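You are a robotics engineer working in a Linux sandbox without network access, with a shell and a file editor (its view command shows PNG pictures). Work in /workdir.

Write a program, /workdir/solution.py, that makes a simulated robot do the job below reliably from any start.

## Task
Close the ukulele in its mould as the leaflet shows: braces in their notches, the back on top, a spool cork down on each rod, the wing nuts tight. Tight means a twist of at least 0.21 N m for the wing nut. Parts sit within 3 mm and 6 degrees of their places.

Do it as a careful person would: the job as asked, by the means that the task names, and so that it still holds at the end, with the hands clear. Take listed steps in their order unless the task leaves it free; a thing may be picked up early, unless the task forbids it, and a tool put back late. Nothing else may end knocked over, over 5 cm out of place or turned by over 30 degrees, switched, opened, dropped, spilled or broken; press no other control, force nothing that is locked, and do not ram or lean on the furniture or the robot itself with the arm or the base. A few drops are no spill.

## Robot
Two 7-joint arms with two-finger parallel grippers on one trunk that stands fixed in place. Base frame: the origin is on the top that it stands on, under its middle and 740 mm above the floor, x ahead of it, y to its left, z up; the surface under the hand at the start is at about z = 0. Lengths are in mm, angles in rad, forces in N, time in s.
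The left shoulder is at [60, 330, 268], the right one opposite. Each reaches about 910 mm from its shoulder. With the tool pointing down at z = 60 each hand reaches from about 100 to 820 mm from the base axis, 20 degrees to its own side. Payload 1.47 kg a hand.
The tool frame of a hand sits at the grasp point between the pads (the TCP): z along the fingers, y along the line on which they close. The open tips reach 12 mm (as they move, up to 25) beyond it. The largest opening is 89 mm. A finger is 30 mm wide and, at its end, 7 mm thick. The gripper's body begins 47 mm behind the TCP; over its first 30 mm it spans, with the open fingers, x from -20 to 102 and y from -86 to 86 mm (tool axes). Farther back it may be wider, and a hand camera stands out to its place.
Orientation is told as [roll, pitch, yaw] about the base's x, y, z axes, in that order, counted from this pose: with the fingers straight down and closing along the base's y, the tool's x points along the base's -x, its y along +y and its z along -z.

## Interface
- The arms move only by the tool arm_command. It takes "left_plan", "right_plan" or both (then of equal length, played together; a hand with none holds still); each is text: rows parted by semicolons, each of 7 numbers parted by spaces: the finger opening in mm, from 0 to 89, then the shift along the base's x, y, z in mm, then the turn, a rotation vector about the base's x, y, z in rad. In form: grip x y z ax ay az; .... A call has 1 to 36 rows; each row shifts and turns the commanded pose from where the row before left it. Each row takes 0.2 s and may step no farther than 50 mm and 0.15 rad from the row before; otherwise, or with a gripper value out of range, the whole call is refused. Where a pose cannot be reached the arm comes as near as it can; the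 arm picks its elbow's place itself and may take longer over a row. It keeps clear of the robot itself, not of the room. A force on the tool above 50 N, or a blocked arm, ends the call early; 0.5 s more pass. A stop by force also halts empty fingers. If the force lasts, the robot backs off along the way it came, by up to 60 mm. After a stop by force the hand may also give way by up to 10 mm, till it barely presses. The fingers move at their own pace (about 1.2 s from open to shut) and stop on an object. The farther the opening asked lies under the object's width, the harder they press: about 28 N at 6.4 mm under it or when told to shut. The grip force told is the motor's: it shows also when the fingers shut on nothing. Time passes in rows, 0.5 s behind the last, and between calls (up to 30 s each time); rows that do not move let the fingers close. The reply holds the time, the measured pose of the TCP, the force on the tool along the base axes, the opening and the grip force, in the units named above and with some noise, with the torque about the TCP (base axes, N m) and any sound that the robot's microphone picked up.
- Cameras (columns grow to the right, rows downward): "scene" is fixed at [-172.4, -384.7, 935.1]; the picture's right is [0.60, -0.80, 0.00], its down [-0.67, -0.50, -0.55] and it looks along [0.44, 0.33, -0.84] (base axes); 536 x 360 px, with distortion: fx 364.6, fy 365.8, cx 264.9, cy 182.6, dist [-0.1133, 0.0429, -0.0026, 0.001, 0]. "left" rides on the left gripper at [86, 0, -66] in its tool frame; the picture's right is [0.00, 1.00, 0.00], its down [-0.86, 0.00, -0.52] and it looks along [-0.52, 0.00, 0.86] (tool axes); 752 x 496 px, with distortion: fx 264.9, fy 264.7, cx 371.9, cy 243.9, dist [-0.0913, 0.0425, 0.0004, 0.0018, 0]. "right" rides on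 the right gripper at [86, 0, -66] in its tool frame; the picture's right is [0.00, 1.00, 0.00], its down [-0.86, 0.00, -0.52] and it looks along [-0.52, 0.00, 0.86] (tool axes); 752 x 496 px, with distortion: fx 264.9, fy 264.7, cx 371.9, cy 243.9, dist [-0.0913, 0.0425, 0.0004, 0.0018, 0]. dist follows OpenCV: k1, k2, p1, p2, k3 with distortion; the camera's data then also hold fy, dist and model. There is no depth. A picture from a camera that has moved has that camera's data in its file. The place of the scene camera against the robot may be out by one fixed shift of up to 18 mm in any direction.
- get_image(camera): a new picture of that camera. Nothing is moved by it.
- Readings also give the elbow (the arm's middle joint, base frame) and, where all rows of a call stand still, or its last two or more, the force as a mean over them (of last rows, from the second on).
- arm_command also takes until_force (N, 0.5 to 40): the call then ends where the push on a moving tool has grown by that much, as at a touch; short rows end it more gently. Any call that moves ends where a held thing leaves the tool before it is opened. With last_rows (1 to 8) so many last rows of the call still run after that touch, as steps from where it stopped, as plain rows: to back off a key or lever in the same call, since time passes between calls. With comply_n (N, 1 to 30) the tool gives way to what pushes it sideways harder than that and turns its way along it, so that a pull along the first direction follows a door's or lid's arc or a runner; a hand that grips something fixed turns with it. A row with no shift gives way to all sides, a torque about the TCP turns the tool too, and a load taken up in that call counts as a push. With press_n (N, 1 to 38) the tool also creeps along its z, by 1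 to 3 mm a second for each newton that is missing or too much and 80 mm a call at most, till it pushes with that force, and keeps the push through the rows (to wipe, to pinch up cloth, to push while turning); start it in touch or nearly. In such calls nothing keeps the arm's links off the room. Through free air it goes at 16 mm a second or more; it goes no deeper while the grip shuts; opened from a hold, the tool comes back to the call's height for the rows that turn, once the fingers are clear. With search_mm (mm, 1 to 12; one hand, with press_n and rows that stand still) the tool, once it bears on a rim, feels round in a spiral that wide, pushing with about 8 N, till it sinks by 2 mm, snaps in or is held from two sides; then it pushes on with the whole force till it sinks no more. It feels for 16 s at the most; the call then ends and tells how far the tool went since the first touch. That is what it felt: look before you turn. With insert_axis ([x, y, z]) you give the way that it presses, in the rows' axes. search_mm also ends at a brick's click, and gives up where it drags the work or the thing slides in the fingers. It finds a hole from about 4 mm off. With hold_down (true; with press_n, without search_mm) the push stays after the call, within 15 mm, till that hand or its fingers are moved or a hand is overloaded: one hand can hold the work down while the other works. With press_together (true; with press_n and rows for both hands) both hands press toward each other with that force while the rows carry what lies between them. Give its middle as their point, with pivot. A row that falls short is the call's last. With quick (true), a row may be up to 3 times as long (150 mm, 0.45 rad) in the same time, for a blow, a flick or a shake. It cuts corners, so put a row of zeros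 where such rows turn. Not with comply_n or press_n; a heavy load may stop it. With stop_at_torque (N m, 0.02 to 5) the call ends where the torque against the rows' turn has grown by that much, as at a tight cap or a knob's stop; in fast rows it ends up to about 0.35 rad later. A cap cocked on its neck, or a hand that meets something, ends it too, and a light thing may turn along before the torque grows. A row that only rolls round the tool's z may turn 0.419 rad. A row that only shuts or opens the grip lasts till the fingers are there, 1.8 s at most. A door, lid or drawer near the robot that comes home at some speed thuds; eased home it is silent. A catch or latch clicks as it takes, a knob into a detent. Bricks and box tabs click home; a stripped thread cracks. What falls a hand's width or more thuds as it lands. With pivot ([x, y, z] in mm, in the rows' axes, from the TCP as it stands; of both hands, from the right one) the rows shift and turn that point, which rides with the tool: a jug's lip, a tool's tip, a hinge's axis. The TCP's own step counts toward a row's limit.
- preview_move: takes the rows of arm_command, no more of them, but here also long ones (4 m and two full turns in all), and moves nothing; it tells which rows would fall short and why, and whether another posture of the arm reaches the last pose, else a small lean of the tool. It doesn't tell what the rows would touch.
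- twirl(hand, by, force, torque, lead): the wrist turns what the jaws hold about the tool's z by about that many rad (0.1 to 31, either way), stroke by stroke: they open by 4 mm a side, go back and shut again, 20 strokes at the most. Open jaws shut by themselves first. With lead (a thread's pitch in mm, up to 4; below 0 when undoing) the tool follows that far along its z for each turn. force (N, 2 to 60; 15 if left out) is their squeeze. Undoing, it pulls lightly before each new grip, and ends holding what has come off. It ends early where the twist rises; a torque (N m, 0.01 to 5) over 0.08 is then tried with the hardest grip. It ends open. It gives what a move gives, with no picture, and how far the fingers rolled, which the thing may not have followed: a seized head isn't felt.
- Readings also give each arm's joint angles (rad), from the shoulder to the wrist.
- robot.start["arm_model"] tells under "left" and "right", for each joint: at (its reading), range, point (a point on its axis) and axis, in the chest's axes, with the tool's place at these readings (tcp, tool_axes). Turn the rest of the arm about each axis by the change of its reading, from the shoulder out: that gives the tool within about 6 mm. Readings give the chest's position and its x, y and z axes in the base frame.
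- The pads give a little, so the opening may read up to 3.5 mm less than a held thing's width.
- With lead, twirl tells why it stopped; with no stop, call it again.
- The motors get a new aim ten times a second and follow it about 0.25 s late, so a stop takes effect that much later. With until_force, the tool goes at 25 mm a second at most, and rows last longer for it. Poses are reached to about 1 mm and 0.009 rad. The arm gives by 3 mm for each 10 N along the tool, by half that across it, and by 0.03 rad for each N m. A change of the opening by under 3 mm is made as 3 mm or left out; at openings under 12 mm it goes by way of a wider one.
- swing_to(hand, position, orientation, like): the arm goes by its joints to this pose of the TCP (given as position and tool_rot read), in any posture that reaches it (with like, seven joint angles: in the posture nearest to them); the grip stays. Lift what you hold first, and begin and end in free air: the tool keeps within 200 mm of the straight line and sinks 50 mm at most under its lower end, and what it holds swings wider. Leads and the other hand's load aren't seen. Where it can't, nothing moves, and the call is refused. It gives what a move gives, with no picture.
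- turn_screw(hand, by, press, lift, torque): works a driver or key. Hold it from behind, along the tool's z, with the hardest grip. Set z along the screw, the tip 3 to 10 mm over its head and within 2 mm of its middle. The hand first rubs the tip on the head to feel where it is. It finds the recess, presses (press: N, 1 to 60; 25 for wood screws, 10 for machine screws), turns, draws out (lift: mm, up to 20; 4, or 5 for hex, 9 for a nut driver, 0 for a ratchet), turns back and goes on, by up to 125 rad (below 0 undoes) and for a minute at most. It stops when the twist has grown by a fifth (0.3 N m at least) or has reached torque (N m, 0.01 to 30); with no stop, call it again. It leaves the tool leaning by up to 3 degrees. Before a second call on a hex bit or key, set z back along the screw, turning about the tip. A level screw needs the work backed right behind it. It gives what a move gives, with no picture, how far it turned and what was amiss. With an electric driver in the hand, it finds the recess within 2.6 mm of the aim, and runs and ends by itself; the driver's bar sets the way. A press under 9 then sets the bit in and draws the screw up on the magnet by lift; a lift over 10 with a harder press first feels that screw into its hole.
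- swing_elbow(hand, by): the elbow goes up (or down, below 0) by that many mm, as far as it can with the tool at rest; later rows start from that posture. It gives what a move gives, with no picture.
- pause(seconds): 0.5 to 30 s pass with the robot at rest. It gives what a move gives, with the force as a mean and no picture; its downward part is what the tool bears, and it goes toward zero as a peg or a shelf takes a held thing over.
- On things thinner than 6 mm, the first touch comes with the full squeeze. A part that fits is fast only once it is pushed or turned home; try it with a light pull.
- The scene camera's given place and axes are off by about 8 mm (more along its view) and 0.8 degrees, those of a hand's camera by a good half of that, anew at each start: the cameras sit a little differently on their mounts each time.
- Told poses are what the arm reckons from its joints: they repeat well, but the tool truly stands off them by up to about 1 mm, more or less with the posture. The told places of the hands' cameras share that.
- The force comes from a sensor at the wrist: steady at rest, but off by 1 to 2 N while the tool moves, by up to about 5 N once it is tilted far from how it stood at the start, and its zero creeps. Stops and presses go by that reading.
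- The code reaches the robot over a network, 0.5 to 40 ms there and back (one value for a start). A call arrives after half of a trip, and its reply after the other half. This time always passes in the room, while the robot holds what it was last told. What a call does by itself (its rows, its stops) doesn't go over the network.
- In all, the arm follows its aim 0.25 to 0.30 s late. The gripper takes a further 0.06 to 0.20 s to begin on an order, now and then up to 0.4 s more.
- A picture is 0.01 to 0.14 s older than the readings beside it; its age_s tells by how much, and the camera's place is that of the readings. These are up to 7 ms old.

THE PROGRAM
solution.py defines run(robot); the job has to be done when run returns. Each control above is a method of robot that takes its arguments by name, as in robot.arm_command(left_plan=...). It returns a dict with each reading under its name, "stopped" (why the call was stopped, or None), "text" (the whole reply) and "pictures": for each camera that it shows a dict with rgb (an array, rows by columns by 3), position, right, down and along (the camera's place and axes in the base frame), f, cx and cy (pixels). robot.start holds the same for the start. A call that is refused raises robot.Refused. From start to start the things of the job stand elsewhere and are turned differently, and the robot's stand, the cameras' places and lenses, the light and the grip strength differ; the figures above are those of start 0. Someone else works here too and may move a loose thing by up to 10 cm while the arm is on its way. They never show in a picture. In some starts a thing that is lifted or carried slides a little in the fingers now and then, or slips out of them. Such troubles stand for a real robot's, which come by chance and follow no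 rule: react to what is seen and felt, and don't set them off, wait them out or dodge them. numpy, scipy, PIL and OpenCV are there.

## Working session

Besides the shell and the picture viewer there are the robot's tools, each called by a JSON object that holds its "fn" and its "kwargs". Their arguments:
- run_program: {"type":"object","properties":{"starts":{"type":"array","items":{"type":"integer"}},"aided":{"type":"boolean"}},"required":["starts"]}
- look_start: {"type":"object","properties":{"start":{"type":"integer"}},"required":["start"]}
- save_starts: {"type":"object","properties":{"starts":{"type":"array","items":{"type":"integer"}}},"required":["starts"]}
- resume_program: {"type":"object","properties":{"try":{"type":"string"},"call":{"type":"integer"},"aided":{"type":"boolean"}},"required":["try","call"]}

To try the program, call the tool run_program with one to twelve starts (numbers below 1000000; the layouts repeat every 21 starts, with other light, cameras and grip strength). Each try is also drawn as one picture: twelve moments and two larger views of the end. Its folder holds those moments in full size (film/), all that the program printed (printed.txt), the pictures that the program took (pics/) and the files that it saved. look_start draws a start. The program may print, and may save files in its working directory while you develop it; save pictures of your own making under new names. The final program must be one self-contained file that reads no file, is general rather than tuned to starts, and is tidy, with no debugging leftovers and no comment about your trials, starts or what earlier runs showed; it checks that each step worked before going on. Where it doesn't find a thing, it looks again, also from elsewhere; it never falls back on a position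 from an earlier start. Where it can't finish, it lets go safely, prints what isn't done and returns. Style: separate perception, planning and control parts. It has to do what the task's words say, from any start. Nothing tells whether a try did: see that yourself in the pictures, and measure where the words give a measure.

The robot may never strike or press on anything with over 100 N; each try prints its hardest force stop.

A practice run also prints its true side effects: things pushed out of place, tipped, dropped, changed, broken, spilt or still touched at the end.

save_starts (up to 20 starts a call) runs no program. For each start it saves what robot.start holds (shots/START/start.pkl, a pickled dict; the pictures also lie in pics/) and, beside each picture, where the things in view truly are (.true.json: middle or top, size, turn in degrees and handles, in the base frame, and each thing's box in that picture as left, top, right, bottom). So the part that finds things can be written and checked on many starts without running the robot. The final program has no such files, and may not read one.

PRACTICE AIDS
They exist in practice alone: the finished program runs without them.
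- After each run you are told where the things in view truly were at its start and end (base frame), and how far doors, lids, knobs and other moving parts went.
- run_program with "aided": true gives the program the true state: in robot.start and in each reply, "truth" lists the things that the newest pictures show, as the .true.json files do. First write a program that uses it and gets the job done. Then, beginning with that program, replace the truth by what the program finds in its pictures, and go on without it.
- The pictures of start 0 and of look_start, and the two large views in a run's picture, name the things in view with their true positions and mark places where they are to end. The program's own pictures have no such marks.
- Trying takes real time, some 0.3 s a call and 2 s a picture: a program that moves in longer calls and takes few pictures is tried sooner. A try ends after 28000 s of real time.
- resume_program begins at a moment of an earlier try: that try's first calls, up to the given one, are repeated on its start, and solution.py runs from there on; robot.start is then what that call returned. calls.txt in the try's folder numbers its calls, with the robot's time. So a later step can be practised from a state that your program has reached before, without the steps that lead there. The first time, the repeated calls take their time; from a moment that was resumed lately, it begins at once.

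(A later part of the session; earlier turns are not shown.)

```bash
cd /workdir; cat src/66_moves.py src/70_hand.py
```

```text
# ======================================================================================
# Planning: moves of parts
# ======================================================================================

@dataclass(eq=False)
class Reach:
    """A pose of an arm's tool, the shift from there to where it comes in, and its posture at that point."""
    arm: Arm
    pose: np.ndarray
    approach: np.ndarray
    joints: np.ndarray
    cost: float


@dataclass(eq=False)
class Delivery:
    """Where a held part goes: into a seat, down on the bench as the part `laid`, or to the other hand's move."""
    reach: Reach
    cost: float
    seat: Seat = None
    laid: Part = None
    passed: 'Move' = None


@dataclass(eq=False)
class Move:
    """Taking a part and delivering it."""
    part: Part
    grasp: Grasp
    reach: Reach
    delivery: Delivery
    cost: float


def cheapest(options, work_out, patience, most=200):
    """Works out options, each with its least cost, from the cheapest on, till some have worked."""
    found = []
    for least, option in sorted(options, key=lambda option: option[0])[:most]:
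        if not np.isfinite(least) or len(found) >= patience or any(least > result.cost for result in found):
            break
        result = work_out(least, option)
        if result is not None:
            found.append(result)
    return min(found, key=lambda result: result.cost, default=None)


class Planner:
    """Chooses the hand, the grasp and the postures that bring a part toward one of the open seats."""

    RELAY_COST = 3.0

    def __init__(self, movers, mould, floor, seats, on_mat, shunned):
        self.movers, self.mould, self.floor, self.seats, self.shunned = movers, mould, floor, seats, shunned
        self.space = movers[0].space
        self.fixed = np.unique(np.vstack([mover.others for mover in movers]), axis=0)
        self.depots = self.open_spots(on_mat)
        for name in ('into_seat', 'onto_bench', 'to_other_hand', 'from_depot'):
            setattr(self, name, functools.cache(getattr(self, name)))

    def open_spots(self, on_mat):
        """Frames on the mat, well apart, with much room round them, and a cost for each."""
        spots = around(place(self.mould), 450, 10).at(0).reshape(-1, 3)
        spots = spots[on_mat(spots) & (spots[:, 0] > 60)]
        room, high_room = self.space.clearance(spots + Z), self.space.clearance(spots + 60 * Z)
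        from_robot = np.min([norm(spots[:, :2] - foot[:2]) - radius for foot, radius in
                             [(CAMERA_POST[0], 130)] + [(mover.arm.points[0], 260) for mover in self.movers]], 0)
        costs = (np.maximum(55 - room, 0) / 25 + np.maximum(120 - high_room, 0) / 60 + np.maximum(-from_robot, 0) / 40
                 + norm(spots - place(self.mould)) / 1000)
        kept = []
        for i in np.argsort(np.where(room > 32, costs, np.inf))[:1500]:
            if room[i] > 32 and len(kept) < 24 and all(norm(spots[i] - spots[j]) > 40 for j in kept):
                kept.append(i)
        return [(costs[i], pose(spots[i]) @ turn(Z, yaw)) for i in kept for yaw in np.radians(range(0, 360, 30))]

    def tightness(self, poses, opening, blades=True):
        """A cost for little room round the tool at each pose; infinite where there is none."""
        balls, gap = tool_balls(opening), self.movers[0].tool_gap
        body = balls[balls[:, 3] > BLADE]
        middles = body[:, :3] @ transposed(poses[:, :3, :3]) + poses[:, None, :3, 3]
        body = np.minimum(gap(poses, body), ball_gaps(middles, body[:, 3], self.fixed[:, :3], self.fixed[:, 3]) - 6)
        tips = gap(poses, balls[balls[:, 3] <= BLADE]) if blades else 5
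        cost = np.interp(body, (-2, 6, 25), (5, 1.5, 0)) + np.interp(tips, (0.3, 1.5, 4), (2, 0.7, 0))
        return np.where((body > -2) & (tips > 0.3), cost, np.inf)

    def reach(self, mover, T, balls, cost, roll=0.0):
        """The best way for an arm to come straight down to a pose, or None."""
        hovers = np.array([90, 130, 180, 240, 300])
        gaps = np.minimum(mover.tool_gap(np.array([shift(z=z) @ T for z in hovers]), balls), 26)
        for hover in sorted({hovers[gaps.argmax()], hovers[0]}, reverse=True):
            path = [shift(z=z) @ T for z in np.linspace(hover, 0, 2 + hover // 60)]
            postures, costs = mover.postures(path, balls[:len(OPEN_TOOL)], roll)
            if len(costs):
                costs = costs + 0.05 * mover.travel(mover.joints, postures) + (26 - gaps[hovers == hover][0]) / 10
                costs = costs + sum(2 for tried in self.shunned if tried.arm is mover.arm and is_like(tried.pose, T, 25, 0.25))
                return Reach(mover.arm, T, hover * Z, postures[costs.argmin()], cost + costs.min())
        return None

    def into_seat(self, mover, kind, grasp):
        """The best seat for a part in that grasp. Over a nut's seat the tool needs room to turn."""
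        rolls = np.linspace(0, NUT_ROLL, 9) if kind is NUT else np.zeros(1)
        options = []
        for seat in self.seats:
            for yaw in seat.yaws if seat.kind is kind else ():
                T = self.mould @ seat.pose @ turn(Z, yaw) @ grasp.tool
                poses = np.array([shift(z=-12 * (kind is NUT)) @ T @ turn(Z, roll) for roll in rolls])
                cost = self.tightness(poses, (BY_THE_HUB if kind is NUT else grasp).opening, blades=kind is not NUT).max()
                options.append((cost + np.maximum(norm(place(T) - mover.arm.points[0]) - 450, 0) / 300, (seat, T)))

        def work_out(cost, option):
            reach = self.reach(mover, option[1], laden_balls(kind, grasp, grasp.width), cost, rolls[-1])
            return reach and Delivery(reach, reach.cost, seat=option[0])

        return cheapest(options, work_out, 8)

    def from_depot(self, kind, rest, index, relays):
        return self.move(Part(kind, self.depots[index][1] @ kind.rests[rest], rest), relays, patience=2)

    def onto_bench(self, mover, kind, rest, grasp, relays):
        """The best open spot to put a part down on, from which it can go on with so many more relays."""
        touching = kind.rests[rest]
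        if grasp.use == 'stand':
            rest, rim = 0, kind.shape.solids[0][:, 1].max()
            touching = shift(0, -rim) @ turn(X, math.pi / 2 - STAND_UP) @ shift(0, rim) @ kind.rests[0]
        outline = part_balls(Part(kind, kind.rests[rest]))[:, :3] * (1, 1, 0)
        costs, frames = (np.array(column) for column in zip(*self.depots))
        room = self.space.clearance(outline @ transposed(frames[:, :3, :3]) + frames[:, None, :3, 3]).min(1)
        poses = frames @ touching @ grasp.tool
        wrist = norm((poses[:, :3, 3] - 200 * poses[:, :3, 2] - mover.arm.points[0])[:, :2])
        costs = (costs + np.where(room > 15, np.maximum(35 - room, 0) / 20, np.inf) + abs(wrist - 380) / 250
                 + self.tightness(poses, grasp.opening))

        def work_out(cost, index):
            reach = self.reach(mover, poses[index], laden_balls(kind, grasp, grasp.width), cost)
            onward = reach and self.from_depot(kind, rest, index, relays)
            return onward and Delivery(reach, reach.cost / 2 + onward.cost + self.RELAY_COST, laid=onward.part)

        return cheapest(zip(costs, range(len(costs))), work_out, 3, 60)

    def to_other_hand(self, mover, kind, grasp):
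        """Where both hands can meet, each leaning away from the other, to pass a brace on."""
        other = self.movers[mover is self.movers[0]]
        balls, options = laden_balls(kind, grasp, grasp.width), []
        for spot, yaw, taken in itertools.product(corners((220, 300, 380), range(-160, 161, 80), (140, 210, 290)),
                                                  (0, math.pi), receiving_grasps(kind, grasp)):
            for roll in np.radians((45, 135, 225, 315)):
                T = pose(spot) @ turn(Z, yaw) @ turn(X, roll)
                ways = [(T @ g.tool)[:3, 2] * (1, np.sign(m.arm.points[0, 1]), 1) for g, m in ((grasp, mover), (taken, other))]
                if np.max(ways, 0)[1:].max() < 0:
                    cost = spot[2] / 200 + abs(spot[1]) / 200 + np.maximum(60 - self.space.clearance(spot * (1, 1, 0)), 0) / 60
                    options.append((cost, (T, taken)))

        def work_out(cost, option):
            T, taken = option
            if min(mover.tool_gap(T @ grasp.tool, balls), mover.tool_gap(T @ taken.tool, OPEN_TOOL)) < 30:
                return None
            postures, costs = mover.postures([T @ grasp.tool], balls, margin=25)
            if not len(costs):
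                return None
            offer = Reach(mover.arm, T @ grasp.tool, np.zeros(3), postures[0], cost + costs[0])
            beside = Mover(other.arm, other.joints, self.space, mover.arm.all_balls(offer.joints, tool_balls(grasp.width)))
            postures, costs = beside.postures([T @ taken.tool @ shift(z=-z) for z in (80, 40, 0)],
                                              tool_balls(taken.opening), margin=4)
            onward = len(costs) and self.onto_bench(other, kind, 0, taken, 0)
            if not onward:
                return None
            reach = Reach(other.arm, T @ taken.tool, -80 * (T @ taken.tool)[:3, 2], postures[0], costs[0])
            passed = Move(Part(kind, T), taken, reach, onward, reach.cost + onward.cost)
            return Delivery(offer, offer.cost + passed.cost, passed=passed)

        return cheapest(options, work_out, 3)

    def deliver(self, mover, part, grasp, relays):
        """The best delivery for a part in a grasp; with relays it is put down so many times on its way."""
        if not relays:
            return self.into_seat(mover, part.kind, grasp)
        if relays == 1 and grasp.use == 'pass':
            return self.to_other_hand(mover, part.kind, grasp)
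        return self.onto_bench(mover, part.kind, part.rest, grasp, relays - 1)

    def move(self, part, relays, patience=5):
        """The best move for a part, with so many relays, or None."""
        uses = ({'seat'} if not relays else {'stand', 'pass'} if relays == 1 and part.rest else {'seat', 'carry', 'pass'})
        grasps = [grasp for grasp in grasps_of(part.kind, part.rest) if grasp.use in uses]
        if relays and part.kind in BRACES:
            grasps += cramped_grasps(part, self.floor)
        yaws = np.radians(range(0, 360, 15)) if part.kind is SPOOL and not part.rest else [0]
        options = []
        for (opening, cramped), group in itertools.groupby(sorted(grasps, key=lambda g: (g.opening, g.cramped)),
                                                           key=lambda g: (g.opening, g.cramped)):
            group = list(itertools.product(group, yaws))
            poses = np.array([part.pose @ turn(Z, yaw) @ grasp.tool for grasp, yaw in group])
            costs = self.tightness(shift(z=8 * cramped) @ poses, opening, blades=not cramped)
            options += [(grasp.cost + cost, (mover, grasp, T))
                        for (grasp, _), T, cost in zip(group, poses, costs) for mover in self.movers
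                        if norm(place(T) - 200 * T[:3, 2] - mover.arm.points[0]) < 760]

        def work_out(cost, option):
            mover, grasp, T = option
            reach = self.reach(mover, T, laden_balls(part.kind, grasp, grasp.opening), cost)
            delivery = reach and self.deliver(mover, part, grasp, relays)
            return delivery and Move(part, grasp, reach, delivery, reach.cost + delivery.cost)

        return cheapest(options, work_out, 2 if relays else patience)

    def best_move(self, parts):
        """The cheapest move for any of the parts, or None. More relays are tried only if that is dear."""
        best = None
        for relays in range(3):
            for part in parts:
                if best is None or best.cost > 2.5 + (self.RELAY_COST + 2) * relays:
                    move = self.move(part, relays)
                    if move is not None and (best is None or move.cost < best.cost):
                        best = move
        return best


# ======================================================================================
# Control: one hand
# ======================================================================================

class Trouble(Exception):
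    """A step went otherwise than planned."""


class Refusal(Trouble):
    """The robot would not do what it was told, and nothing moved."""


class Hand:
    """One arm with its gripper and its camera. A held part has its pose in the tool frame."""

    def __init__(self, robot, name, readings):
        self.robot, self.name, self.readings = robot, name, readings
        chest = pose(readings['chest position'], np.array(readings['chest axes']).T)
        self.arm = Arm(readings['arm_model'][name], chest, mirrored=name == 'left')
        self.camera = Camera()
        self.told_aim = self.told_pose
        self.grip = FULLY_OPEN
        self.held = self.grasp = None

    def reading(self, name):
        return np.array(self.readings[f'{self.name}_{name}'])

    @property
    def told_pose(self):
        roll, pitch, yaw = self.reading('tool_rot')
        return tool_pose(self.reading('position'), yaw, pitch, roll)

    @property
    def pose(self):
        return self.camera.frame @ self.told_pose

    @property
    def aim(self):
        """The pose that the arm was last told to take; the next rows count from there."""
        return self.camera.frame @ self.told_aim

    @property
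    def joints(self):
        return self.reading('joint angles')

    @property
    def opening(self):
        return float(self.reading('opening'))

    @property
    def tool_balls(self):
        return np.vstack([tool_balls(self.opening)] + ([part_balls(self.held)] if self.held else []))

    @property
    def balls(self):
        return self.arm.all_balls(self.joints, self.tool_balls)

    def call(self, control, **arguments):
        """Runs one of the robot's controls; gives why it was stopped, or None."""
        try:
            self.readings.update(getattr(self.robot, control)(**arguments))
        except self.robot.Refused as refusal:
            raise Refusal(f'{control} was refused: {refusal}') from refusal
        return self.readings['stopped']

    def check_hold(self):
        if self.held and self.opening < 1.5:
            raise Trouble(f'the {self.held.kind.name} has slipped out')

    def play(self, rows, **options):
        """Plays rows, each a shift and a rotation vector; gives why that was stopped, or None."""
        plan = '; '.join(' '.join(f'{value:.5f}' for value in (self.grip, *row)) for row in rows)
        stopped = self.call('arm_command', **{self.name + '_plan': plan}, **options)
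        path, reached = [self.told_aim], self.told_pose
        for step in map(twist, np.repeat(rows, 20, 0) / 20):
            path.append(pose(place(path[-1]) + place(step), step[:3, :3] @ path[-1][:3, :3]))
        if stopped and 'until_force' in options:
            self.told_aim = min(path, key=lambda T: norm(place(T) - place(reached)))
        else:
            self.told_aim = reached if stopped or 'press_n' in options else path[-1]
        if not is_like(self.told_aim, reached, 8, 0.1):
            self.told_aim = reached
        self.check_hold()
        return stopped

        if opening != self.grip:
            self.grip = opening
            self.play(np.zeros((1, 6)))

    def glide(self, *targets, step=30.0, turn_step=0.12, **options):
        """Moves along straight lines, so many mm and rad a row; gives why it was stopped, or None."""
        rows = []
        for start, target in zip((self.aim,) + targets, targets):
            offset, rotation = difference(start, target)
            count = min(36 // len(targets), 1 + int(max(norm(offset) / step, norm(rotation) / turn_step)))
            rows += [np.r_[offset, rotation] / count] * count
        return self.play(rows, **options)

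    def move_to(self, target, step=30.0):
        """Glides to a pose that has to be reached."""
        stopped = self.glide(target, step=step)
        if stopped or not is_like(self.pose, target, 4, 0.05):
            raise Trouble(f'the {self.name} hand fell short: {stopped}')

    def rise(self, height, step=30.0):
        self.move_to(shift(z=height) @ self.aim, step)

    def feel_down(self, *targets, step, force):
        """Lowers the tool until it touches; gives how far above the last target it came to rest."""
        self.glide(*targets, step=step, until_force=force)
        return place(self.pose)[2] - place(targets[-1])[2]

    def mean(self, name, count=1):
        """A reading at rest, as the mean of several."""
        values = []
        for _ in range(count):
            self.play(np.zeros((1, 6)))
            values.append(self.reading(name))
        return np.mean(values, 0)

    def swing(self, joints):
        T = self.arm.forward(joints)
        angles = Rotation.from_matrix((T @ POINTING_DOWN)[:3, :3]).as_euler('xyz')
        stopped = self.call('swing_to', hand=self.name, position=place(T).tolist(), orientation=angles.tolist(),
                            like=joints.tolist())
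        self.told_aim = T if is_like(T, self.told_pose, 3, 0.03) and not stopped else self.told_pose
        self.check_hold()
        if stopped:
            raise Trouble(f'the {self.name} arm was stopped: {stopped}')

    def picture(self, other_balls):
        data = self.robot.get_image(camera=self.name)['pictures'][self.name]
        own_balls = self.balls[:len(ARM_BALLS)][self.arm.ball_links < 5]
        return Picture(data, self.camera, self.told_pose, self.opening, np.vstack([CAMERA_POST, own_balls, other_balls]))
```

```bash
cd /workdir; cat src/75_rig.py src/77_handling.py
```

```text
# ======================================================================================
# Control: both arms, and looking around
# ======================================================================================

class Rig:
    """Moves the two arms over the bench and keeps what their cameras have found."""

    def __init__(self, robot):
        readings = dict(robot.start)
        self.hands = [Hand(robot, name, readings) for name in ('right', 'left')]
        self.rng = np.random.default_rng(0)
        self.start_balls = np.vstack([hand.balls for hand in self.hands])
        self.bench = self.blank_bench()
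        self.mould = None
        self.parts = []
        self.lost = []
        self.surveys = 0
        self.space = None
        self.update_space()

    def blank_bench(self):
        return Bench([hand.arm.points[0] for hand in self.hands], self.start_balls)

    def update_space(self):
        self.space = Space(self.bench.grid, self.bench.heights(self.mould, self.parts))

    def other(self, hand):
        return self.hands[hand is self.hands[0]]

    def hand_of(self, reach):
        return self.hands[reach.arm is self.hands[1].arm]

    def mover(self, hand):
        return Mover(hand.arm, hand.joints, self.space, self.other(hand).balls)

    def lone_mover(self, hand):
        """A mover that counts on the other arm to make way."""
        return Mover(hand.arm, hand.joints, self.space, self.other(hand).balls[:len(ARM_BALLS)][:FIXED_BALLS])

    def swing(self, hand, joints):
        """Swings an arm along a free route; tells whether there was one."""
        for attempt in range(3):
            route = self.mover(hand).route(hand.joints, joints, hand.tool_balls, self.rng, direct=not attempt)
            if route is None:
                return False
            try:
                for q in route:
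                    hand.swing(q)
                return True
            except Refusal:
                continue
        return False

    def make_way(self, hand, balls, wanted):
        """Draws an arm in, so that it keeps the wanted gap to some balls if it can."""
        def gap(q):
            own = hand.arm.all_balls(q, hand.tool_balls)[FIXED_BALLS:]
            return min(wanted, ball_gaps(own[:, :3], own[:, 3], balls[:, :3], balls[:, 3]))

        present = gap(hand.joints)
        if present >= wanted:
            return
        mover = self.mover(hand)
        options = [q for q in waiting_postures(mover) if mover.gap(q, hand.tool_balls) > 35 and gap(q) > present + 5]
        options.sort(key=lambda q: abs(q[0]) / 2 + mover.travel(hand.joints, q) / 4 - gap(q) / 20)
        for q in options[:4]:
            if self.swing(hand, q):
                return

    def go(self, hand, joints, approach=np.zeros(3)):
        """Brings an arm into a posture; the other arm makes way for it and for its approach from there."""
        balls = hand.arm.all_balls(joints, hand.tool_balls)[FIXED_BALLS:]
        needed = [balls, balls - (*approach, 0)]
        self.make_way(self.other(hand), np.vstack(needed), 70)
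        if self.swing(hand, joints):
            return
        on_the_way = [hand.arm.all_balls(q, hand.tool_balls) for q in np.linspace(hand.joints, joints, 6)]
        self.make_way(self.other(hand), np.vstack(needed + on_the_way), 200)
        if not self.swing(hand, joints):
            raise Trouble(f'no way for the {hand.name} arm')

    def back_out(self, hand):
        """Lifts a hand that is down among the things."""
        mover = self.mover(hand)
        for height in range(0, 200, 15):
            if mover.tool_gap(shift(z=height) @ hand.pose, hand.tool_balls) > 25 and place(hand.pose)[2] + height > 100:
                break
        if height:
            hand.glide(shift(z=height) @ hand.pose, step=10, until_force=15)

    def look(self, hand):
        return hand.picture(self.other(hand).balls)

    def view(self, hands, target, eye, yaw):
        """Pictures a target from about the given eye, with the first hand that suits; None if none can."""
        best = None
        for rank, hand in enumerate(hands):
            mover, balls = self.lone_mover(hand), hand.tool_balls
            for cost, T in sorted(views_of(target, eye, yaw), key=lambda view: view[0]):
                if best and best[0] < cost + rank + 0.5:
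                    break
                if mover.tool_gap(T, balls) > 30:
                    postures, costs = mover.postures([T], balls, margin=25)
                    costs = costs + cost + rank + 0.15 * mover.travel(hand.joints, postures)
                    if len(costs) and (not best or costs.min() < best[0]):
                        best = costs.min(), hand, postures[costs.argmin()]
        if not best:
            return None
        _, hand, joints = best
        try:
            self.go(hand, joints)
        except Trouble:
            return None
        return self.look(hand)

    def chart(self, picture, pictures):
        if picture is not None:
            pictures.append(picture)
            self.bench.carve(picture)
            self.update_space()

    def find_the_mould(self):
        """First pictures from high up, along the bench until one shows the mould."""
        pictures = []
        for hand in self.hands:
            hand.rise(max(0, TALLEST + 70 - place(hand.pose)[2]))
        for turn_of, y in enumerate((-130, 150, -400, 450, 100, 650)):
            hand = self.hands[turn_of % 2]
            picture = self.view([hand], (300, y, 0), (300, y, 450), 0)
            if picture is not None and not hand.camera.mat_colour.any():
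                learn_mat_colour(hand.camera, [picture])
            self.chart(picture, pictures)
            self.mould = find_mould(pictures[-2:]) if turn_of else None
            if self.mould is not None:
                return pictures
        raise Trouble('the mould is not to be seen')

    def nearer_first(self, target):
        return self.hands[::1 if target[1] < 40 else -1]

    def survey(self):
        """Pictures of the bench all round the mould."""
        pictures = []
        for target, eye, yaw in survey_plan(self.mould, self.surveys):
            self.chart(self.view(self.nearer_first(target), target, eye, yaw), pictures)
        self.surveys += 1
        return pictures

    def calibrate(self, pictures):
        """Looks at the mould from all sides to learn how each camera sits, then draws the map anew."""
        reckoned = {}
        for hand in self.hands[::-1]:
            for yaw in np.radians((90, 0, -90, 180)):
                self.chart(self.view([hand], place(self.mould), place(self.mould) + (-30, 0, 300), yaw), pictures)
            own = [picture for picture in pictures if picture.camera is hand.camera]
            learn_mat_colour(hand.camera, own)
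            reckoned[hand] = calibrate(hand.camera, own, self.mould)
        nearest = reckoned[min(self.hands, key=lambda hand: norm(hand.arm.points[0] - place(self.mould)))]
        self.mould = shift(z=-place(nearest)[2]) @ nearest
        for hand in self.hands:
            hand.camera.frame = shift(*place(self.mould) - place(reckoned[hand]))
        self.bench = self.blank_bench()
        for picture in pictures:
            self.bench.carve(picture)

    def on_mat(self, points):
        return within(self.bench.mat_outline()[:, :2], points[:, :2])

    @property
    def floor(self):
        return Floor([(part.points, 4) for part in self.parts if part.kind is BRACE_REST]
                     + [(carry(self.mould, BOARD), BOARD_TOP)])

    def take_stock(self, kind, pictures, grid):
        """Adds the parts of a kind that the pictures show on the mat and that are still missing."""
        mat = self.bench.mask(self.bench.mat_outline())

        def allowed(point):
            off_board = (abs(carry(inverse(self.mould), point)[:2]) > BOARD[-1, :2] - 2).any()
            return off_board and mat[self.bench.grid.cell(point)]

        before = len(self.parts)
        for part in find_parts(kind, pictures, grid, self.floor, allowed):
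            known = [other for other in self.parts if other.kind is part.kind]
            if len(known) < part.kind.count and not any(overlaps(other, part) for other in self.parts):
                self.parts.append(part)
                self.bench.take_out(part, pictures)
        self.update_space()
        return len(self.parts) > before

    def add(self, part):
        self.parts.append(part)
        self.update_space()

    def remove(self, part):
        self.parts.remove(part)
        self.update_space()

    def sight(self, part, pictures):
        """Moves a known part to where new pictures show it; tells whether the last one still has it there."""
        pictures = [picture for picture in pictures if shows_enough(picture, part)]
        if not pictures:
            return True
        seen = refine(replace(part), pictures, self.floor)
        if seen.belief > 0.35 and agreement(part.kind.shape, pictures[-1], seen.pose) > 0.3:
            part.pose, part.belief = seen.pose, seen.belief
            self.update_space()
            return True
        self.remove(part)
        self.lost.append((part.kind, place(part.spot)))
        return False

    def look_for(self, kind, near=None):
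        """Looks for a missing part: round where it was last, if that is known, else all over the bench."""
        if near is None:
            if not self.take_stock(kind, self.survey(), self.work_area):
                raise Trouble(f'no {kind.name} that can be taken is to be seen')
            return
        pictures = []
        for count, aside in enumerate(circle(60, 320, 5)[::2]):
            self.chart(self.view(self.nearer_first(near), near, near + aside, 1.5 * count), pictures)
            if count and pictures and self.take_stock(kind, pictures, around(near, 280, 2)):
                return

    @property
    def work_area(self):
        y = place(self.mould)[1]
        return Grid((-60, y - 520), (760, y + 480), 2)

    def explore(self):
        pictures = self.find_the_mould()
        pictures += self.survey()
        self.calibrate(pictures)
        for kind in (BRACE_REST, BRACES[0], BACK, SPOOL, NUT):
            self.take_stock(kind, pictures, self.work_area)


# ======================================================================================
# Control: taking parts and putting them down
# ======================================================================================

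def close_on(hand, part, grasp):
    """Shuts the fingers on a part; they centre it and square it to the pads."""
    planned = inverse(grasp.tool)
    x, _, z = place(inverse(hand.pose) @ part.pose) - place(planned)
    hand.set_grip(0)
    turns_in_the_grip = part.kind is NUT and part.rest and grasp.use == 'carry'
    if not (10 if turns_in_the_grip else max(grasp.width - 2.5, 1.5)) < hand.opening < grasp.width + 2:
        hand.set_grip(max(grasp.opening, round(hand.opening + 6)))
        raise Trouble(f'the fingers missed the {part.kind.name}')
    hand.held, hand.grasp = Part(part.kind, shift(x, 0, z) @ planned, part.rest), grasp


def let_go(hand):
    hand.held = None
    hand.set_grip(max(hand.grasp.opening, round(hand.opening + 9)))


def look_at_held(rig, hand):
    """Learns from a picture how the part sits in the fingers; these hide a nut."""
    picture = rig.look(hand)
    if hand.held.kind is not NUT:
        seen = in_fingers(hand.held, picture)
        if seen.belief > 0.55:
            hand.held = seen


def pick(rig, hand, move):
    """Takes a part after a look from above and one from close by; not if it lies otherwise than planned."""
    part, grasp, reach = move.part, move.grasp, move.reach
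    on_part, pictures = inverse(part.pose) @ reach.pose, []
    hand.set_grip(grasp.opening)
    rig.go(hand, reach.joints, reach.approach)
    for last in (False, True):
        pictures.append(rig.look(hand))
        if not rig.sight(part, pictures) or not is_like(part.pose @ on_part, reach.pose, 4, 0.15):
            return False
        target = part.pose @ on_part
        if not last:
            hand.move_to(shift(z=42) @ target)
    short = hand.feel_down(shift(z=24) @ target, target, step=2.5 if grasp.cramped else 5, force=4)
    if short > 4:
        raise Trouble(f'something is in the way at the {part.kind.name}')
    if hand.readings['stopped']:
        hand.rise(0.3 + max(0, finger_reach(grasp.width) - finger_reach(grasp.opening)))
    close_on(hand, part, grasp)
    rig.remove(part)
    hand.move_to(shift(*reach.approach) @ hand.aim)
    look_at_held(rig, hand)
    return True


def tool_for(hand, goal, height):
    """The tool's pose that has the held part so far above its goal."""
    return shift(z=height) @ goal @ inverse(hand.held.pose)


def lay(rig, hand, delivery):
    """Puts the held part down on the bench."""
    reach = delivery.reach
    rig.go(hand, reach.joints, reach.approach)
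    hand.move_to(shift(z=30) @ reach.pose)
    hand.feel_down(shift(z=12) @ reach.pose, shift(z=-6) @ reach.pose, step=2.5, force=2.5)
    let_go(hand)
    rig.add(replace(delivery.laid))
    hand.move_to(shift(*reach.approach) @ reach.pose)


def pass_on(rig, hand, delivery):
    """Holds a part out to the other hand, which takes it."""
    move, other = delivery.passed, rig.other(hand)
    other.set_grip(move.grasp.opening)
    rig.go(hand, delivery.reach.joints)
    look_at_held(rig, hand)
    hand.move_to(tool_for(hand, move.part.pose, 0))
    if not rig.swing(other, move.reach.joints):
        raise Trouble(f'no way for the {other.name} arm')
    hand.check_hold()
    offered = replace(hand.held, pose=hand.pose @ hand.held.pose, rest=move.part.rest)
    rig.look(other)
    target = offered.pose @ move.grasp.tool
    try:
        if other.glide(target @ shift(z=-30), target, step=5, until_force=5):
            raise Trouble('the hands are in the way of each other')
        close_on(other, offered, move.grasp)
    except Trouble:
        other.glide(target @ shift(z=-80))
        raise
    let_go(hand)
    hand.move_to(hand.aim @ shift(z=-80))


def come_over_seat(rig, hand, delivery):
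    """Brings the held part over its seat; gives the pose that it is to have there."""
    reach, seat = delivery.reach, delivery.seat
    goal = reach.pose @ inverse(hand.grasp.tool)
    rig.go(hand, reach.joints, reach.approach)
    hand.move_to(tool_for(hand, goal, seat.entry + 25))
    look_at_held(rig, hand)
    return goal


def lower_onto(hand, goal, entry, force):
    """Lowers the held part toward its goal until it touches; gives how far above the goal that is."""
    return hand.feel_down(tool_for(hand, goal, entry + 3), tool_for(hand, goal, -4), step=2.5, force=force) - 4


def asides_for(kind):
    """The small shifts to try in turn when a part meets an edge. The pads leave a brace unsure along its length."""
    if kind in BRACES:
        return np.array([(0, 0, 0), (0.9, 0, 0), (-0.9, 0, 0), (1.8, 0, 0), (-1.8, 0, 0), (0, 0.8, 0), (0, -0.8, 0),
                         (2.7, 0, 0), (-2.7, 0, 0)])
    return np.vstack([np.zeros(3), circle(1.2, count=3 if kind is SPOOL else 6)])


def insert(rig, hand, delivery):
    """Lowers the held part into its seat; where it meets an edge, it feels for the way in."""
    seat, goal = delivery.seat, come_over_seat(rig, hand, delivery)
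    for aside in asides_for(seat.kind):
        aim = goal @ shift(*aside)
        high = lower_onto(hand, aim, seat.entry, 3.5)
        if seat.kind is SPOOL and abs(high - seat.entry) < 6:
            hand.play(np.zeros((3, 6)), press_n=9, search_mm=5, insert_axis=[0, 0, -1])
            high = place(hand.pose @ hand.held.pose)[2] - place(goal)[2]
        elif 1.5 < high < seat.entry - 6:
            high = hand.feel_down(tool_for(hand, aim, -4), step=1.5, force=7) - 4
        if abs(high) < 2.5:
            break
        hand.move_to(tool_for(hand, aim, max(seat.entry, high) + 4))
    else:
        raise Trouble(f'the {seat.kind.name} does not go into its place')
    let_go(hand)
    seat.part, seat.done = Part(seat.kind, goal), True
    rig.add(seat.part)
    hand.move_to(shift(*delivery.reach.approach) @ delivery.reach.pose)
    rig.look(hand)


# ======================================================================================
# Control: the wing nuts
# ======================================================================================

THREAD_PITCH = 1.0
TIGHT = 0.38  # N m, well over the least twist that counts
NUT_STIFFNESS = 0.9  # N m for each rad that a nut turns after it has met its spool


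def screw_rows(angle):
    """Rows that turn the tool clockwise, as seen from above, and follow the thread."""
    count = 1 + int(abs(angle) / 0.4)
    return np.tile((0, 0, -THREAD_PITCH * angle / (2 * math.pi), 0, 0, -angle), (count, 1)) / count


def thread_holds(hand):
    """Pulls lightly at a nut: the hand does not rise if the thread has taken it."""
    start, height = hand.aim, place(hand.pose)[2]
    hand.glide(shift(z=height + 3 - place(start)[2]) @ start)
    risen = place(hand.pose)[2] - height
    hand.glide(shift(z=height - place(start)[2]) @ start)
    return risen < 1.2


def start_nut(rig, hand, delivery):
    """Sets the held nut on its rod and gives it half a turn, till the thread holds it."""
    goal = come_over_seat(rig, hand, delivery)
    for aside in (0, 1.5, -1.5):
        aim = goal @ shift(aside)
        high = lower_onto(hand, aim, 0, 3)
        if not -3 < high < 6:
            break
        hand.play(np.vstack([(0, 0, -0.8, 0, 0, 0), screw_rows(math.pi)]))
        if thread_holds(hand):
            hand.held = None
            delivery.seat.part = Part(NUT, shift(z=-6) @ goal)
            rig.add(delivery.seat.part)
            return
        hand.rise(6)
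        hand.play(screw_rows(-math.pi))
    raise Trouble('the wing nut does not take on its thread')


def tighten(hand, room, zero):
    """Turns a gripped nut on in small steps, by so many rad at most; tells whether it is tight."""
    while True:
        felt = hand.reading('ft_torque')[2] - zero
        if felt > TIGHT - 0.08:
            felt = hand.mean('ft_torque', 3)[2] - zero
        if felt > TIGHT or room < 0.03:
            return felt > TIGHT
        angle = min(room, np.clip((TIGHT + 0.02 - felt) / NUT_STIFFNESS, 0.04, 0.2))
        hand.play(screw_rows(angle))
        room -= angle


def run_down(hand, start):
    """Turns a started nut down by its hub, half a turn at a time from the tool's pose start on, till it is tight."""
    def turned():
        return NUT_ROLL / 2 - wrap(heading(hand.aim) - heading(start) + NUT_ROLL / 2)

    for _ in range(18):
        hand.set_grip(BY_THE_HUB.opening)
        back = np.r_[place(start) - place(hand.aim), 0, 0, min(turned(), math.pi)]
        hand.play(np.tile(back / 9, (9, 1)))
        zero = hand.reading('ft_torque')[2]
        hand.set_grip(0)
        if not 10 < hand.opening < 35:
            raise Trouble('the wing nut is not between the fingers')
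        before = hand.pose
        while turned() < math.pi - 0.02 and hand.play(screw_rows(math.pi - turned()), stop_at_torque=0.12):
            if tighten(hand, min(1.0, NUT_ROLL - turned()), zero):
                return
        if hand.pose[:3, 0] @ before[:3, 0] < -0.98:  # the nut's axis lies midway between the ends of a half turn
            start = shift(*((place(before) + place(hand.pose)) / 2 - place(start))[:2] / 2) @ start
    raise Trouble('the wing nut does not get tight')


def screw_on(rig, hand, delivery):
    """Screws the held nut onto its rod, or goes on with one that is there."""
    seat, reach = delivery.seat, delivery.reach
    if hand.held:
        start_nut(rig, hand, delivery)
    else:
        hand.set_grip(BY_THE_HUB.opening)
        rig.go(hand, reach.joints, reach.approach)
        hand.move_to(shift(z=25) @ reach.pose)
    start = pose(place(seat.part.pose @ BY_THE_HUB.tool), reach.pose[:3, :3])
    run_down(hand, start)
    seat.part.pose, seat.done = hand.pose @ inverse(BY_THE_HUB.tool), True
    rig.update_space()
    hand.set_grip(BY_THE_HUB.opening)
    hand.move_to(shift(*reach.approach) @ hand.aim)
    rig.look(hand)
```

```bash
cd /workdir; cat src/80_job.py; cat dev/x4.py; cat dev/mk.sh; cat dev/rec.py
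```

```text
# ======================================================================================
# Control: the job
# ======================================================================================

class Job:
    """Fills the seats step by step. Each move is planned anew from what is known at that time."""

    PATIENCE = 20  # so many moves in a row that fill no seat end the job

    def __init__(self, robot):
        self.rig = Rig(robot)
        self.steps = seats_by_step()
        self.shunned = []

    def planner(self, seats):
        rig = self.rig
        return Planner([rig.lone_mover(hand) for hand in rig.hands], rig.mould, rig.floor, seats, rig.on_mat,
                       self.shunned)

    def loose_parts(self, seats):
        seated = [seat.part for step in self.steps for seat in step]
        return [part for part in self.rig.parts if part not in seated and any(seat.kind is part.kind for seat in seats)]

    def attempt(self, action, plan):
        """Carries out a move or a delivery; its pose is shunned from now on if that goes wrong."""
        try:
            return action(self.rig, self.rig.hand_of(plan.reach), plan)
        except Trouble:
            self.shunned.append(plan.reach)
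            raise

    def deliver(self, delivery):
        if delivery.passed:
            self.attempt(pass_on, delivery)
            self.deliver(delivery.passed.delivery)
        else:
            self.attempt(lay if delivery.laid else screw_on if delivery.seat.kind is NUT else insert, delivery)

    def advance(self, seats):
        """One move toward filling one of the seats."""
        started = [seat for seat in seats if seat.part]
        if started:
            planner = self.planner(started)
            deliveries = [planner.into_seat(mover, NUT, BY_THE_HUB) for mover in planner.movers]
            if not any(deliveries):
                raise Trouble('the wing nut is out of reach')
            self.deliver(min(filter(None, deliveries), key=lambda delivery: delivery.cost))
            return
        move = self.planner(seats).best_move(self.loose_parts(seats))
        if move is None:
            self.rig.look_for(seats[0].kind)
        elif self.attempt(pick, move):
            self.deliver(move.delivery)

    def put_away(self, hand):
        planner = self.planner([seat for step in self.steps for seat in step if not seat.done])
        mover = planner.movers[hand is self.rig.hands[1]]
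        for relays in range(3):
            delivery = planner.onto_bench(mover, hand.held.kind, hand.held.rest, hand.grasp, relays)
            if delivery:
                self.attempt(lay, delivery)
                return
        raise Trouble(f'there is no place to put the {hand.held.kind.name} down')

    def tidy_up(self):
        """Brings the hands into free air, and puts down what they still hold."""
        rig = self.rig
        for hand in rig.hands:
            if hand.held:
                hand.call('pause', seconds=1)
            if hand.held and hand.opening < 1.5:
                rig.lost.append((hand.held.kind, place(hand.pose) * (1, 1, 0)))
                hand.held = None
            if not hand.held and hand.grip == 0:
                hand.set_grip(BY_THE_HUB.opening)
            rig.back_out(hand)
        for hand in rig.hands:
            if hand.held:
                self.put_away(hand)

    def work(self):
        moves = 0
        for step in self.steps:
            while seats := [seat for seat in step if not seat.done]:
                if moves > self.PATIENCE:
                    raise Trouble(f'no {seats[0].kind.name} gets into its place')
                try:
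                    self.tidy_up()
                    while self.rig.lost:
                        self.rig.look_for(*self.rig.lost.pop())
                    self.advance(seats)
                except Trouble as trouble:
                    print(f'Trying again: {trouble}')
                moves = 0 if any(seat.done for seat in seats) else moves + 1

    def retire(self):
        self.tidy_up()
        over_mould = np.array([(*place(self.rig.mould)[:2], z, 160) for z in (100, 300)])
        for hand in self.rig.hands:
            self.rig.make_way(hand, over_mould, 30)


def run(robot):
    job = Job(robot)
    try:
        job.rig.explore()
        try:
            job.work()
        finally:
            job.retire()
    except Trouble as trouble:
        print(f'Giving up: {trouble}')
    left = [seat.kind.name for step in job.steps for seat in step if not seat.done]
    print('Not in place: ' + ', '.join(left) if left else 'The ukulele is closed and clamped.')
# ---- development hooks ----
import sys as _sys, zlib as _zl
_KINDS={k.name:k for k in BRACES+[BACK,SPOOL,NUT,BRACE_REST]}
def _pt(p): return p and (p.kind.name,p.pose.copy(),p.rest,float(p.belief))
def _snap(job):
    rig=job.rig; r=rig.hands[0].robot
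    return dict(call=sum(l[0] not in('note','start') for l in r.log)+r.__dict__.get('base',0),mould=rig.mould,maps=_zl.compress(_pk.dumps((rig.bench.carved,rig.bench.mat_views>0))),parts=[_pt(p) for p in rig.parts],
      seats=[[(s.part and rig.parts.index(s.part),s.done) for s in step] for step in job.steps],start=r.__dict__.get('first',r.log[0][2]),surveys=rig.surveys,
      hands={h.name:(h.camera.mount,h.camera.mat_colour,h.camera.frame,h.grip,h.told_aim,0) for h in rig.hands},readings={k:v for k,v in rig.hands[0].readings.items() if k not in('pictures','truth')})
def _restore(robot,s):
    robot.start=dict(s['start']); robot.first=s['start']; robot.base=s['call']; job=Job(robot); rig=job.rig
    rig.hands[0].readings.update(s['readings']); rig.mould=s['mould']; rig.surveys=s['surveys']
    c,m=_pk.loads(_zl.decompress(s['maps'])); rig.bench.carved,rig.bench.mat_views=c,m.astype(np.uint8)
    rig.parts=[Part(_KINDS[k],T,r,b) for k,T,r,b in s['parts']]
    for step,ii in zip(job.steps,s['seats']):
        for seat,(i,seat.done) in zip(step,ii): seat.part=None if i is None else rig.parts[i]
    for h in rig.hands: c=h.camera; c.mount,c.mat_colour,c.frame,h.grip,h.told_aim,_=s['hands'][h.name]
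    rig.update_space(); return job
_look=Rig.look
def _look2(self,hand):
    f=_sys._getframe(1); f=f.f_back if f.f_code.co_name=='look_at_held' else f; L=f.f_locals
    hand.robot.note(tag=f.f_code.co_name,held=_pt(hand.held),part=_pt(L.get('part')) if isinstance(L.get('part'),Part) else None,goal=L.get('goal'),pose=hand.pose)
    return _look(self,hand)
Rig.look=_look2
_adv=Job.advance
def _adv2(self,seats):
    self.rig.hands[0].robot.note(tag='snap',snap=_snap(self)); return _adv(self,seats)
Job.advance=_adv2
_pick=pick
def pick(rig,hand,move):
    d=move.delivery; what='%s%d %s %s c%.1f %s'%(move.part.kind.name,move.part.rest,place(move.part.pose)[:2].round().astype(int),hand.name[0],move.cost,'seat' if d.seat else 'pass' if d.passed else move.grasp.use)
    hand.robot.note(tag='move',what=what,grasp=move.grasp.tool,reach=move.reach.pose,to=d.reach.pose); return _pick(rig,hand,move)
_print=print
def print(*a):
    f=_sys._getframe(1); job=f.f_locals.get('self') or f.f_locals.get('job')
    if isinstance(job,Job):
        r=job.rig.hands[0]; r.robot.note(tag='print',text=' '.join(map(str,a))); a=('[%d]'%r.readings['time'],)+a
    _print(*a)
#!/bin/sh
# usage: mk.sh [extra.py]
cat src/*.py $1 dev/am2.py dev/rec.py > solution.py; python3 -m py_compile solution.py
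# ---- development recorder (not part of the final program) ----
import pickle as _pk, time as _tm, traceback as _tb
class _Rec:
    def __init__(s, robot):
        s._r = robot; s.Refused = robot.Refused; s.start = dict(robot.start); s.log = []
        if 'arm_model' not in s.start: s.start.update(_pk.loads(_AM))
        s.log.append(('start', {}, s._slim(s.start), _tm.time()))
    def _slim(s, r):
        r = dict(r)
        if r.get('pictures'): r['pictures'] = {k: {**{a: b for a, b in v.items() if a != 'rgb'}, 'sum': int(v['rgb'].sum())} for k, v in r['pictures'].items()}
        return r
    def __getattr__(s, name):
        def call(**kw):
            try: r = getattr(s._r, name)(**kw)
            except s.Refused as e:
                s.log.append((name, kw, {'refused': str(e)}, _tm.time())); raise
            s.log.append((name, kw, s._slim(r), _tm.time())); return r
        return call
    def note(s, **kw): s.log.append(('note', kw, {}, _tm.time()))
_run = run
def run(robot):
    rec = _Rec(robot)
    try: _run(rec)
    except Exception: print(_tb.format_exc())
    finally: _pk.dump(rec.log, open('log.pkl', 'wb')); print('real s', round(_tm.time() - rec.log[0][3]), 'cpu', round(_tm.process_time()))
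```

```bash
cd /workdir; ls dev runs | head -120; cat dev/lg.py dev/tru.py dev/cl.py dev/load.py | head -150
```

```text
dev:
_all.py
_res.py
am.py
am2.py
c1.py
c2.py
c3.py
c4.py
c5.py
cal0.pkl
cl.py
d1.py
d2.py
dry.py
e1.py
e2.py
e3.py
e4.py
e5.py
e6.py
ed.py
f1.py
f2.py
f3.py
fake.py
fake2.py
g1.py
gr.py
h1.py
hm.py
kin.py
lg.py
lib0.py
lib1.py
load.py
m1.py
m2.py
mk.sh
mkres.py
mont.py
n1.py
o2.py
o3.py
o4.py
ortho.py
p1.py
p1n.py
p2.py
p3.py
rec.py
rs.py
see.py
sfm.py
sl.py
sph.py
sph2.py
sv.py
t1.py
tr.py
tru.py
x1.py
x2.py
x3.py
x4.py
x5.py
y1.py

runs:
003_start0
004_start0
005_start0
006_start0
007_start0
008_start0
009_start0
009_start14
009_start19
009_start8
010_start22
010_start23
010_start24
010_start25
010_start26
010_start27
010_start28
010_start29
010_start30
010_start31
010_start32
010_start33
011_start34
011_start35
011_start36
011_start37
011_start38
011_start39
011_start40
011_start41
011_start42
012_start22
012_start23
012_start24
012_start25
012_start26
012_start27
012_start28
012_start29
012_start30
012_start31
012_start32
012_start33
013_start29
013_start30
013_start34
013_start35
013_start36
013_start37
013_start38
013_start39
"""lg.py RUN [t0 t1]: calls between two times; without times the moves"""
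import sys,pickle,numpy as np,glob
np.set_printoptions(precision=1,suppress=True,linewidth=200)
L=pickle.load(open(glob.glob(f'/workdir/runs/{sys.argv[1]}*')[-1]+'/log.pkl','rb')); t=0; n=0; k=0
rng=[float(v) for v in sys.argv[2:4]]
for name,kw,r,_ in L:
    t=r.get('time',t); n+=name not in('note','start')
    on=rng and rng[0]<=t<=rng[1]
    if name=='note':
        if kw['tag']=='snap': k+=1
        if kw['tag']=='move' and (on or not rng): print('%.0f snap%d %s'%(t,k-1,kw['what']))
        if kw['tag']=='print' and (on or not rng): print('%.0f   !! %s'%(t,kw['text']))
        if on and kw['tag'] not in('snap','move','print'): print('   look',kw['tag'],n+1)
    elif on and name!='get_image' and name!='start':
        if 'refused' in r: print(n,name,'REFUSED',r['refused'][:60]); continue
        h=kw.get('hand') or ('left' if 'left_plan' in kw else 'right'); s=''
        if name=='arm_command':
            R=np.array([x.split() for x in kw[h+'_plan'].split(';')],float); s='%d g%.0f d%s a%.2f '%(len(R),R[0,0],R[:,1:4].sum(0),R[:,6].sum())+' '.join('%s=%s'%(a[:5],b) for a,b in kw.items() if 'plan' not in a)
        print('%.1f %s %s %s -> %s y%.2f o%.1f F%s Tz%.2f %s'%(t,h[0],name[:3],s,np.array(r[h+'_position']),r[h+'_tool_rot'][2],r[h+'_opening'],np.array(r[h+'_contact_force']),r[h+'_ft_torque'][2],(r['stopped'] or '').split(':')[-1][:60]))
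"""nt.py RUN: estimate against truth at each pick look"""
import sys; sys.path.insert(0,'dev')
from cl import *
run=glob.glob(f'runs/{sys.argv[1]}*')[-1][5:]; name=sys.argv[2]; seen=set()
for r in recs(run,['pick']):
    if r.part and name in r.part.kind.name and r.truth:
        things=r.truth['things'] if isinstance(r.truth,dict) else r.truth
        p=S.place(r.part.pose); c=[t for t in things if name in t['name']]
        if not c: continue
        t=min(c,key=lambda t:np.linalg.norm(np.array(t['centre'][:2])-p[:2]))
        if r.held or id(r.move) not in seen: print('%.0f'%r.t,'HELD' if r.held else r.move['what'],{k:v for k,v in t.items() if k not in('name','box','size','handles')})
        seen.add(id(r.move))
"""close-up records of a run: recs(run) -> list of dicts with picture, note, truth"""
import sys; sys.path.insert(0,'dev')
from sv import *
def part_of(t): return t and S.Part(KINDS[t[0]],t[1],t[2],t[3])
def recs(run,tags=None):
    d='/workdir/runs/'+run; L=pickle.load(open(d+'/log.pkl','rb'))
    cache=d+'/sums.pkl'
    if os.path.exists(cache): files=pickle.load(open(cache,'rb'))
    else:
        files={int(cv2.imread(f).sum()):f for f in glob.glob(d+'/pics/*.png')}; pickle.dump(files,open(cache,'wb'))
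    snaps=[l[1]['snap'] for l in L if l[0]=='note' and l[1].get('tag')=='snap']; st=snaps[0]['start']
    cams={h:camera_of(S,v) for h,v in snaps[0]['hands'].items()}
    arms={h:S.Arm(st['arm_model'][h],S.pose((0,0,268)),h=='left') for h in cams}
    last={}; note=None; snap=None; move=None; out=[]
    for i,(name,kw,r,t) in enumerate(L):
        if name=='note':
            if kw['tag']=='snap': snap=kw['snap']
            elif kw['tag']=='move': move=kw
            elif kw['tag']!='print': note=kw
            continue
        last.update({k:v for k,v in r.items() if k not in('pictures','truth')})
        if name=='get_image' and note and (tags is None or note['tag'] in tags):
            out.append(Rec(i=i,L=L,cam=kw['camera'],data=r['pictures'][kw['camera']],note=note,last=dict(last),truth=r.get('truth'),snap=snap,move=move,files=files,cams=cams,arms=arms,run=run))
    return out
def recal(run,R):
    """gives the records a calibration by the present code"""
    f=f'/workdir/runs/{run}/cal.pkl'
    if not os.path.exists(f):
        V=[r for r in recs(run,['view']) if r.snap is None]; out={}
        for h in('left','right'):
            c=V[0].cams[h]; c.mount=S.CAMERA_IN_TOOL.copy(); c.frame=np.eye(4); m=S.calibrate(c,[r.pic() for r in V if r.cam==h],R[-1].snap['mould']); out[h]=c.mount,m
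        pickle.dump(out,open(f,'wb'))
    out=pickle.load(open(f,'rb'))
    for r in R: r.cams[r.cam].mount=out[r.cam][0]; r.cams[r.cam].frame=S.shift(z=-out[r.cam][1][2,3]); r.mould=r.cams[r.cam].frame@out[r.cam][1]; r.pose=r.cams[r.cam].frame@toolpose(S,r.last,r.cam)
    print(run,{h:(S.place(m).round(2).tolist(),round(S.heading(m),4)) for h,(c,m) in out.items()}); return R
class Rec:
    def __init__(s,**k): s.__dict__.update(k); s.held=part_of(s.note['held']); s.part=part_of(s.note['part']); s.pose=s.note['pose']; s.goal=s.note['goal']; s.tag=s.note['tag']; s.t=s.last['time']
    def pic(s):
        s.data['rgb']=cv2.imread(s.files[s.data['sum']])[...,::-1].copy(); b=[S.CAMERA_POST]
        for h in s.arms:
            m,T=s.arms[h].balls(np.array(s.last[h+'_joint angles'])); B=np.c_[m,S.ARM_BALLS[:,4]]
            b+=[B[s.arms[h].ball_links<5]] if h==s.cam else [B,S.carry_balls(T,S.tool_balls(s.last[h+'_opening']))]
        p=S.Picture(s.data,s.cams[s.cam],toolpose(S,s.last,s.cam),s.last[s.cam+'_opening'],np.vstack(b)); p.s=dict(data=dict(s.data)); del s.data['rgb']; return p
    def after(s,pred):
        for name,kw,r,t in s.L[s.i+1:]:
            if name=='note' and kw['tag']=='snap': return
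            if pred(name,kw,r): yield name,kw,r
def sheet(ims,cols,out):
    h=max(i.shape[0] for i in ims); w=max(i.shape[1] for i in ims); ims=[cv2.copyMakeBorder(i,0,h-i.shape[0],0,w-i.shape[1],0) for i in ims]
    while len(ims)%cols: ims.append(np.zeros_like(ims[0]))
    cv2.imwrite(out,np.vstack([np.hstack(ims[k:k+cols]) for k in range(0,len(ims),cols)]))
import pickle,cv2,numpy as np,sys,glob,os,importlib.util,json
np.set_printoptions(precision=2,suppress=True,linewidth=170)
def module(files=None):
    src=''.join(open(f).read() for f in (files or sorted(glob.glob('/workdir/src/*.py'))))
    open(f'/tmp/_all{os.getpid()}.py','w').write(src); os.replace(f'/tmp/_all{os.getpid()}.py','/workdir/dev/_all.py')
    spec=importlib.util.spec_from_file_location('sol','/workdir/dev/_all.py'); S=importlib.util.module_from_spec(spec); sys.modules['sol']=S; spec.loader.exec_module(S); return S
def load(run):
    """yields log entries with rgb restored"""
    d='/workdir/runs/'+run; L=pickle.load(open(d+'/log.pkl','rb'))
    files={}
    for f in glob.glob(d+'/pics/*.png'):
        im=cv2.imread(f)[...,::-1]; files[int(im.sum())]=f
    for name,kw,r,t in L:
        for c,p in (r.get('pictures') or {}).items():
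            f=files.get(p['sum'])
            if f: p['rgb']=cv2.imread(f)[...,::-1].copy(); p['file']=f
    return L
def shots(run):
    L=load(run); last={}; tag=None; out=[]
    for name,kw,r,t in L:
        if name=='note': tag=kw.get('tag'); continue
        last.update({k:v for k,v in r.items() if k not in('pictures','truth')})
        if name=='get_image': out.append(dict(cam=kw['camera'],data=r['pictures'][kw['camera']],tag=tag,last=dict(last),truth=r.get('truth')))
    return L[0][2],out
def truths(n):
    th={}
    for c in ('scene','left','right'):
        for x in json.load(open(f'/workdir/shots/{n}/pics/000_{c}.true.json'))['things']: th[(x['name'],tuple(x['centre']))]=x
    return list(th.values())
def toolpose(S,last,h): return S.tool_pose(last[h+'_position'],*last[h+'_tool_rot'][::-1])
def camera_of(S,v): return S.Camera(v[0]@v[1],v[2]) if len(v)==5 else S.Camera(*v[:3])
def pictures(S,run,cams=None):
    st,sh=shots(run); cams=cams or {h:S.Camera() for h in('left','right')}
    arms={h:S.Arm(st['arm_model'][h],S.pose((0,0,268)),h=='left') for h in cams}; out=[]
    for s in sh:
        if s['cam']=='scene': continue
        b=[S.CAMERA_POST]
        for h in arms:
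            m,T=arms[h].balls(np.array(s['last'][h+'_joint angles'])); B=np.c_[m,S.ARM_BALLS[:,4]]
            if h==s['cam']: b.append(B[arms[h].ball_links<5])
            else: t=S.tool_balls(s['last'][h+'_opening']); b+=[B,np.c_[S.carry(T,t[:,:3]),t[:,3]]]
        p=S.Picture(s['data'],cams[s['cam']],toolpose(S,s['last'],s['cam']),s['last'][s['cam']+'_opening'],np.vstack(b)); p.s=s; out.append(p)
    return cams,out
def overlay(S,p,items,sc=2):
    im=p.s['data']['rgb'][...,::-1].copy(); im[p.clear==0]//=2; im=cv2.resize(im,None,fx=sc,fy=sc,interpolation=cv2.INTER_CUBIC)
    for shape,T in items:
        pts,px,out,ti=S.edge_points(shape,p,S.inverse(p.pose)@T)
        if not len(pts): continue
        off,st=S.edge_offsets(p,px,out,ti,2)
        for a,o,s in zip(px,off,st): cv2.circle(im,tuple(np.rint((a+.5)*sc-.5).astype(int).tolist()),1 if sc>3 else 0,(0,255,0) if abs(o)<1.1 and s>.054 else (255,0,255),-1)
    return im
```

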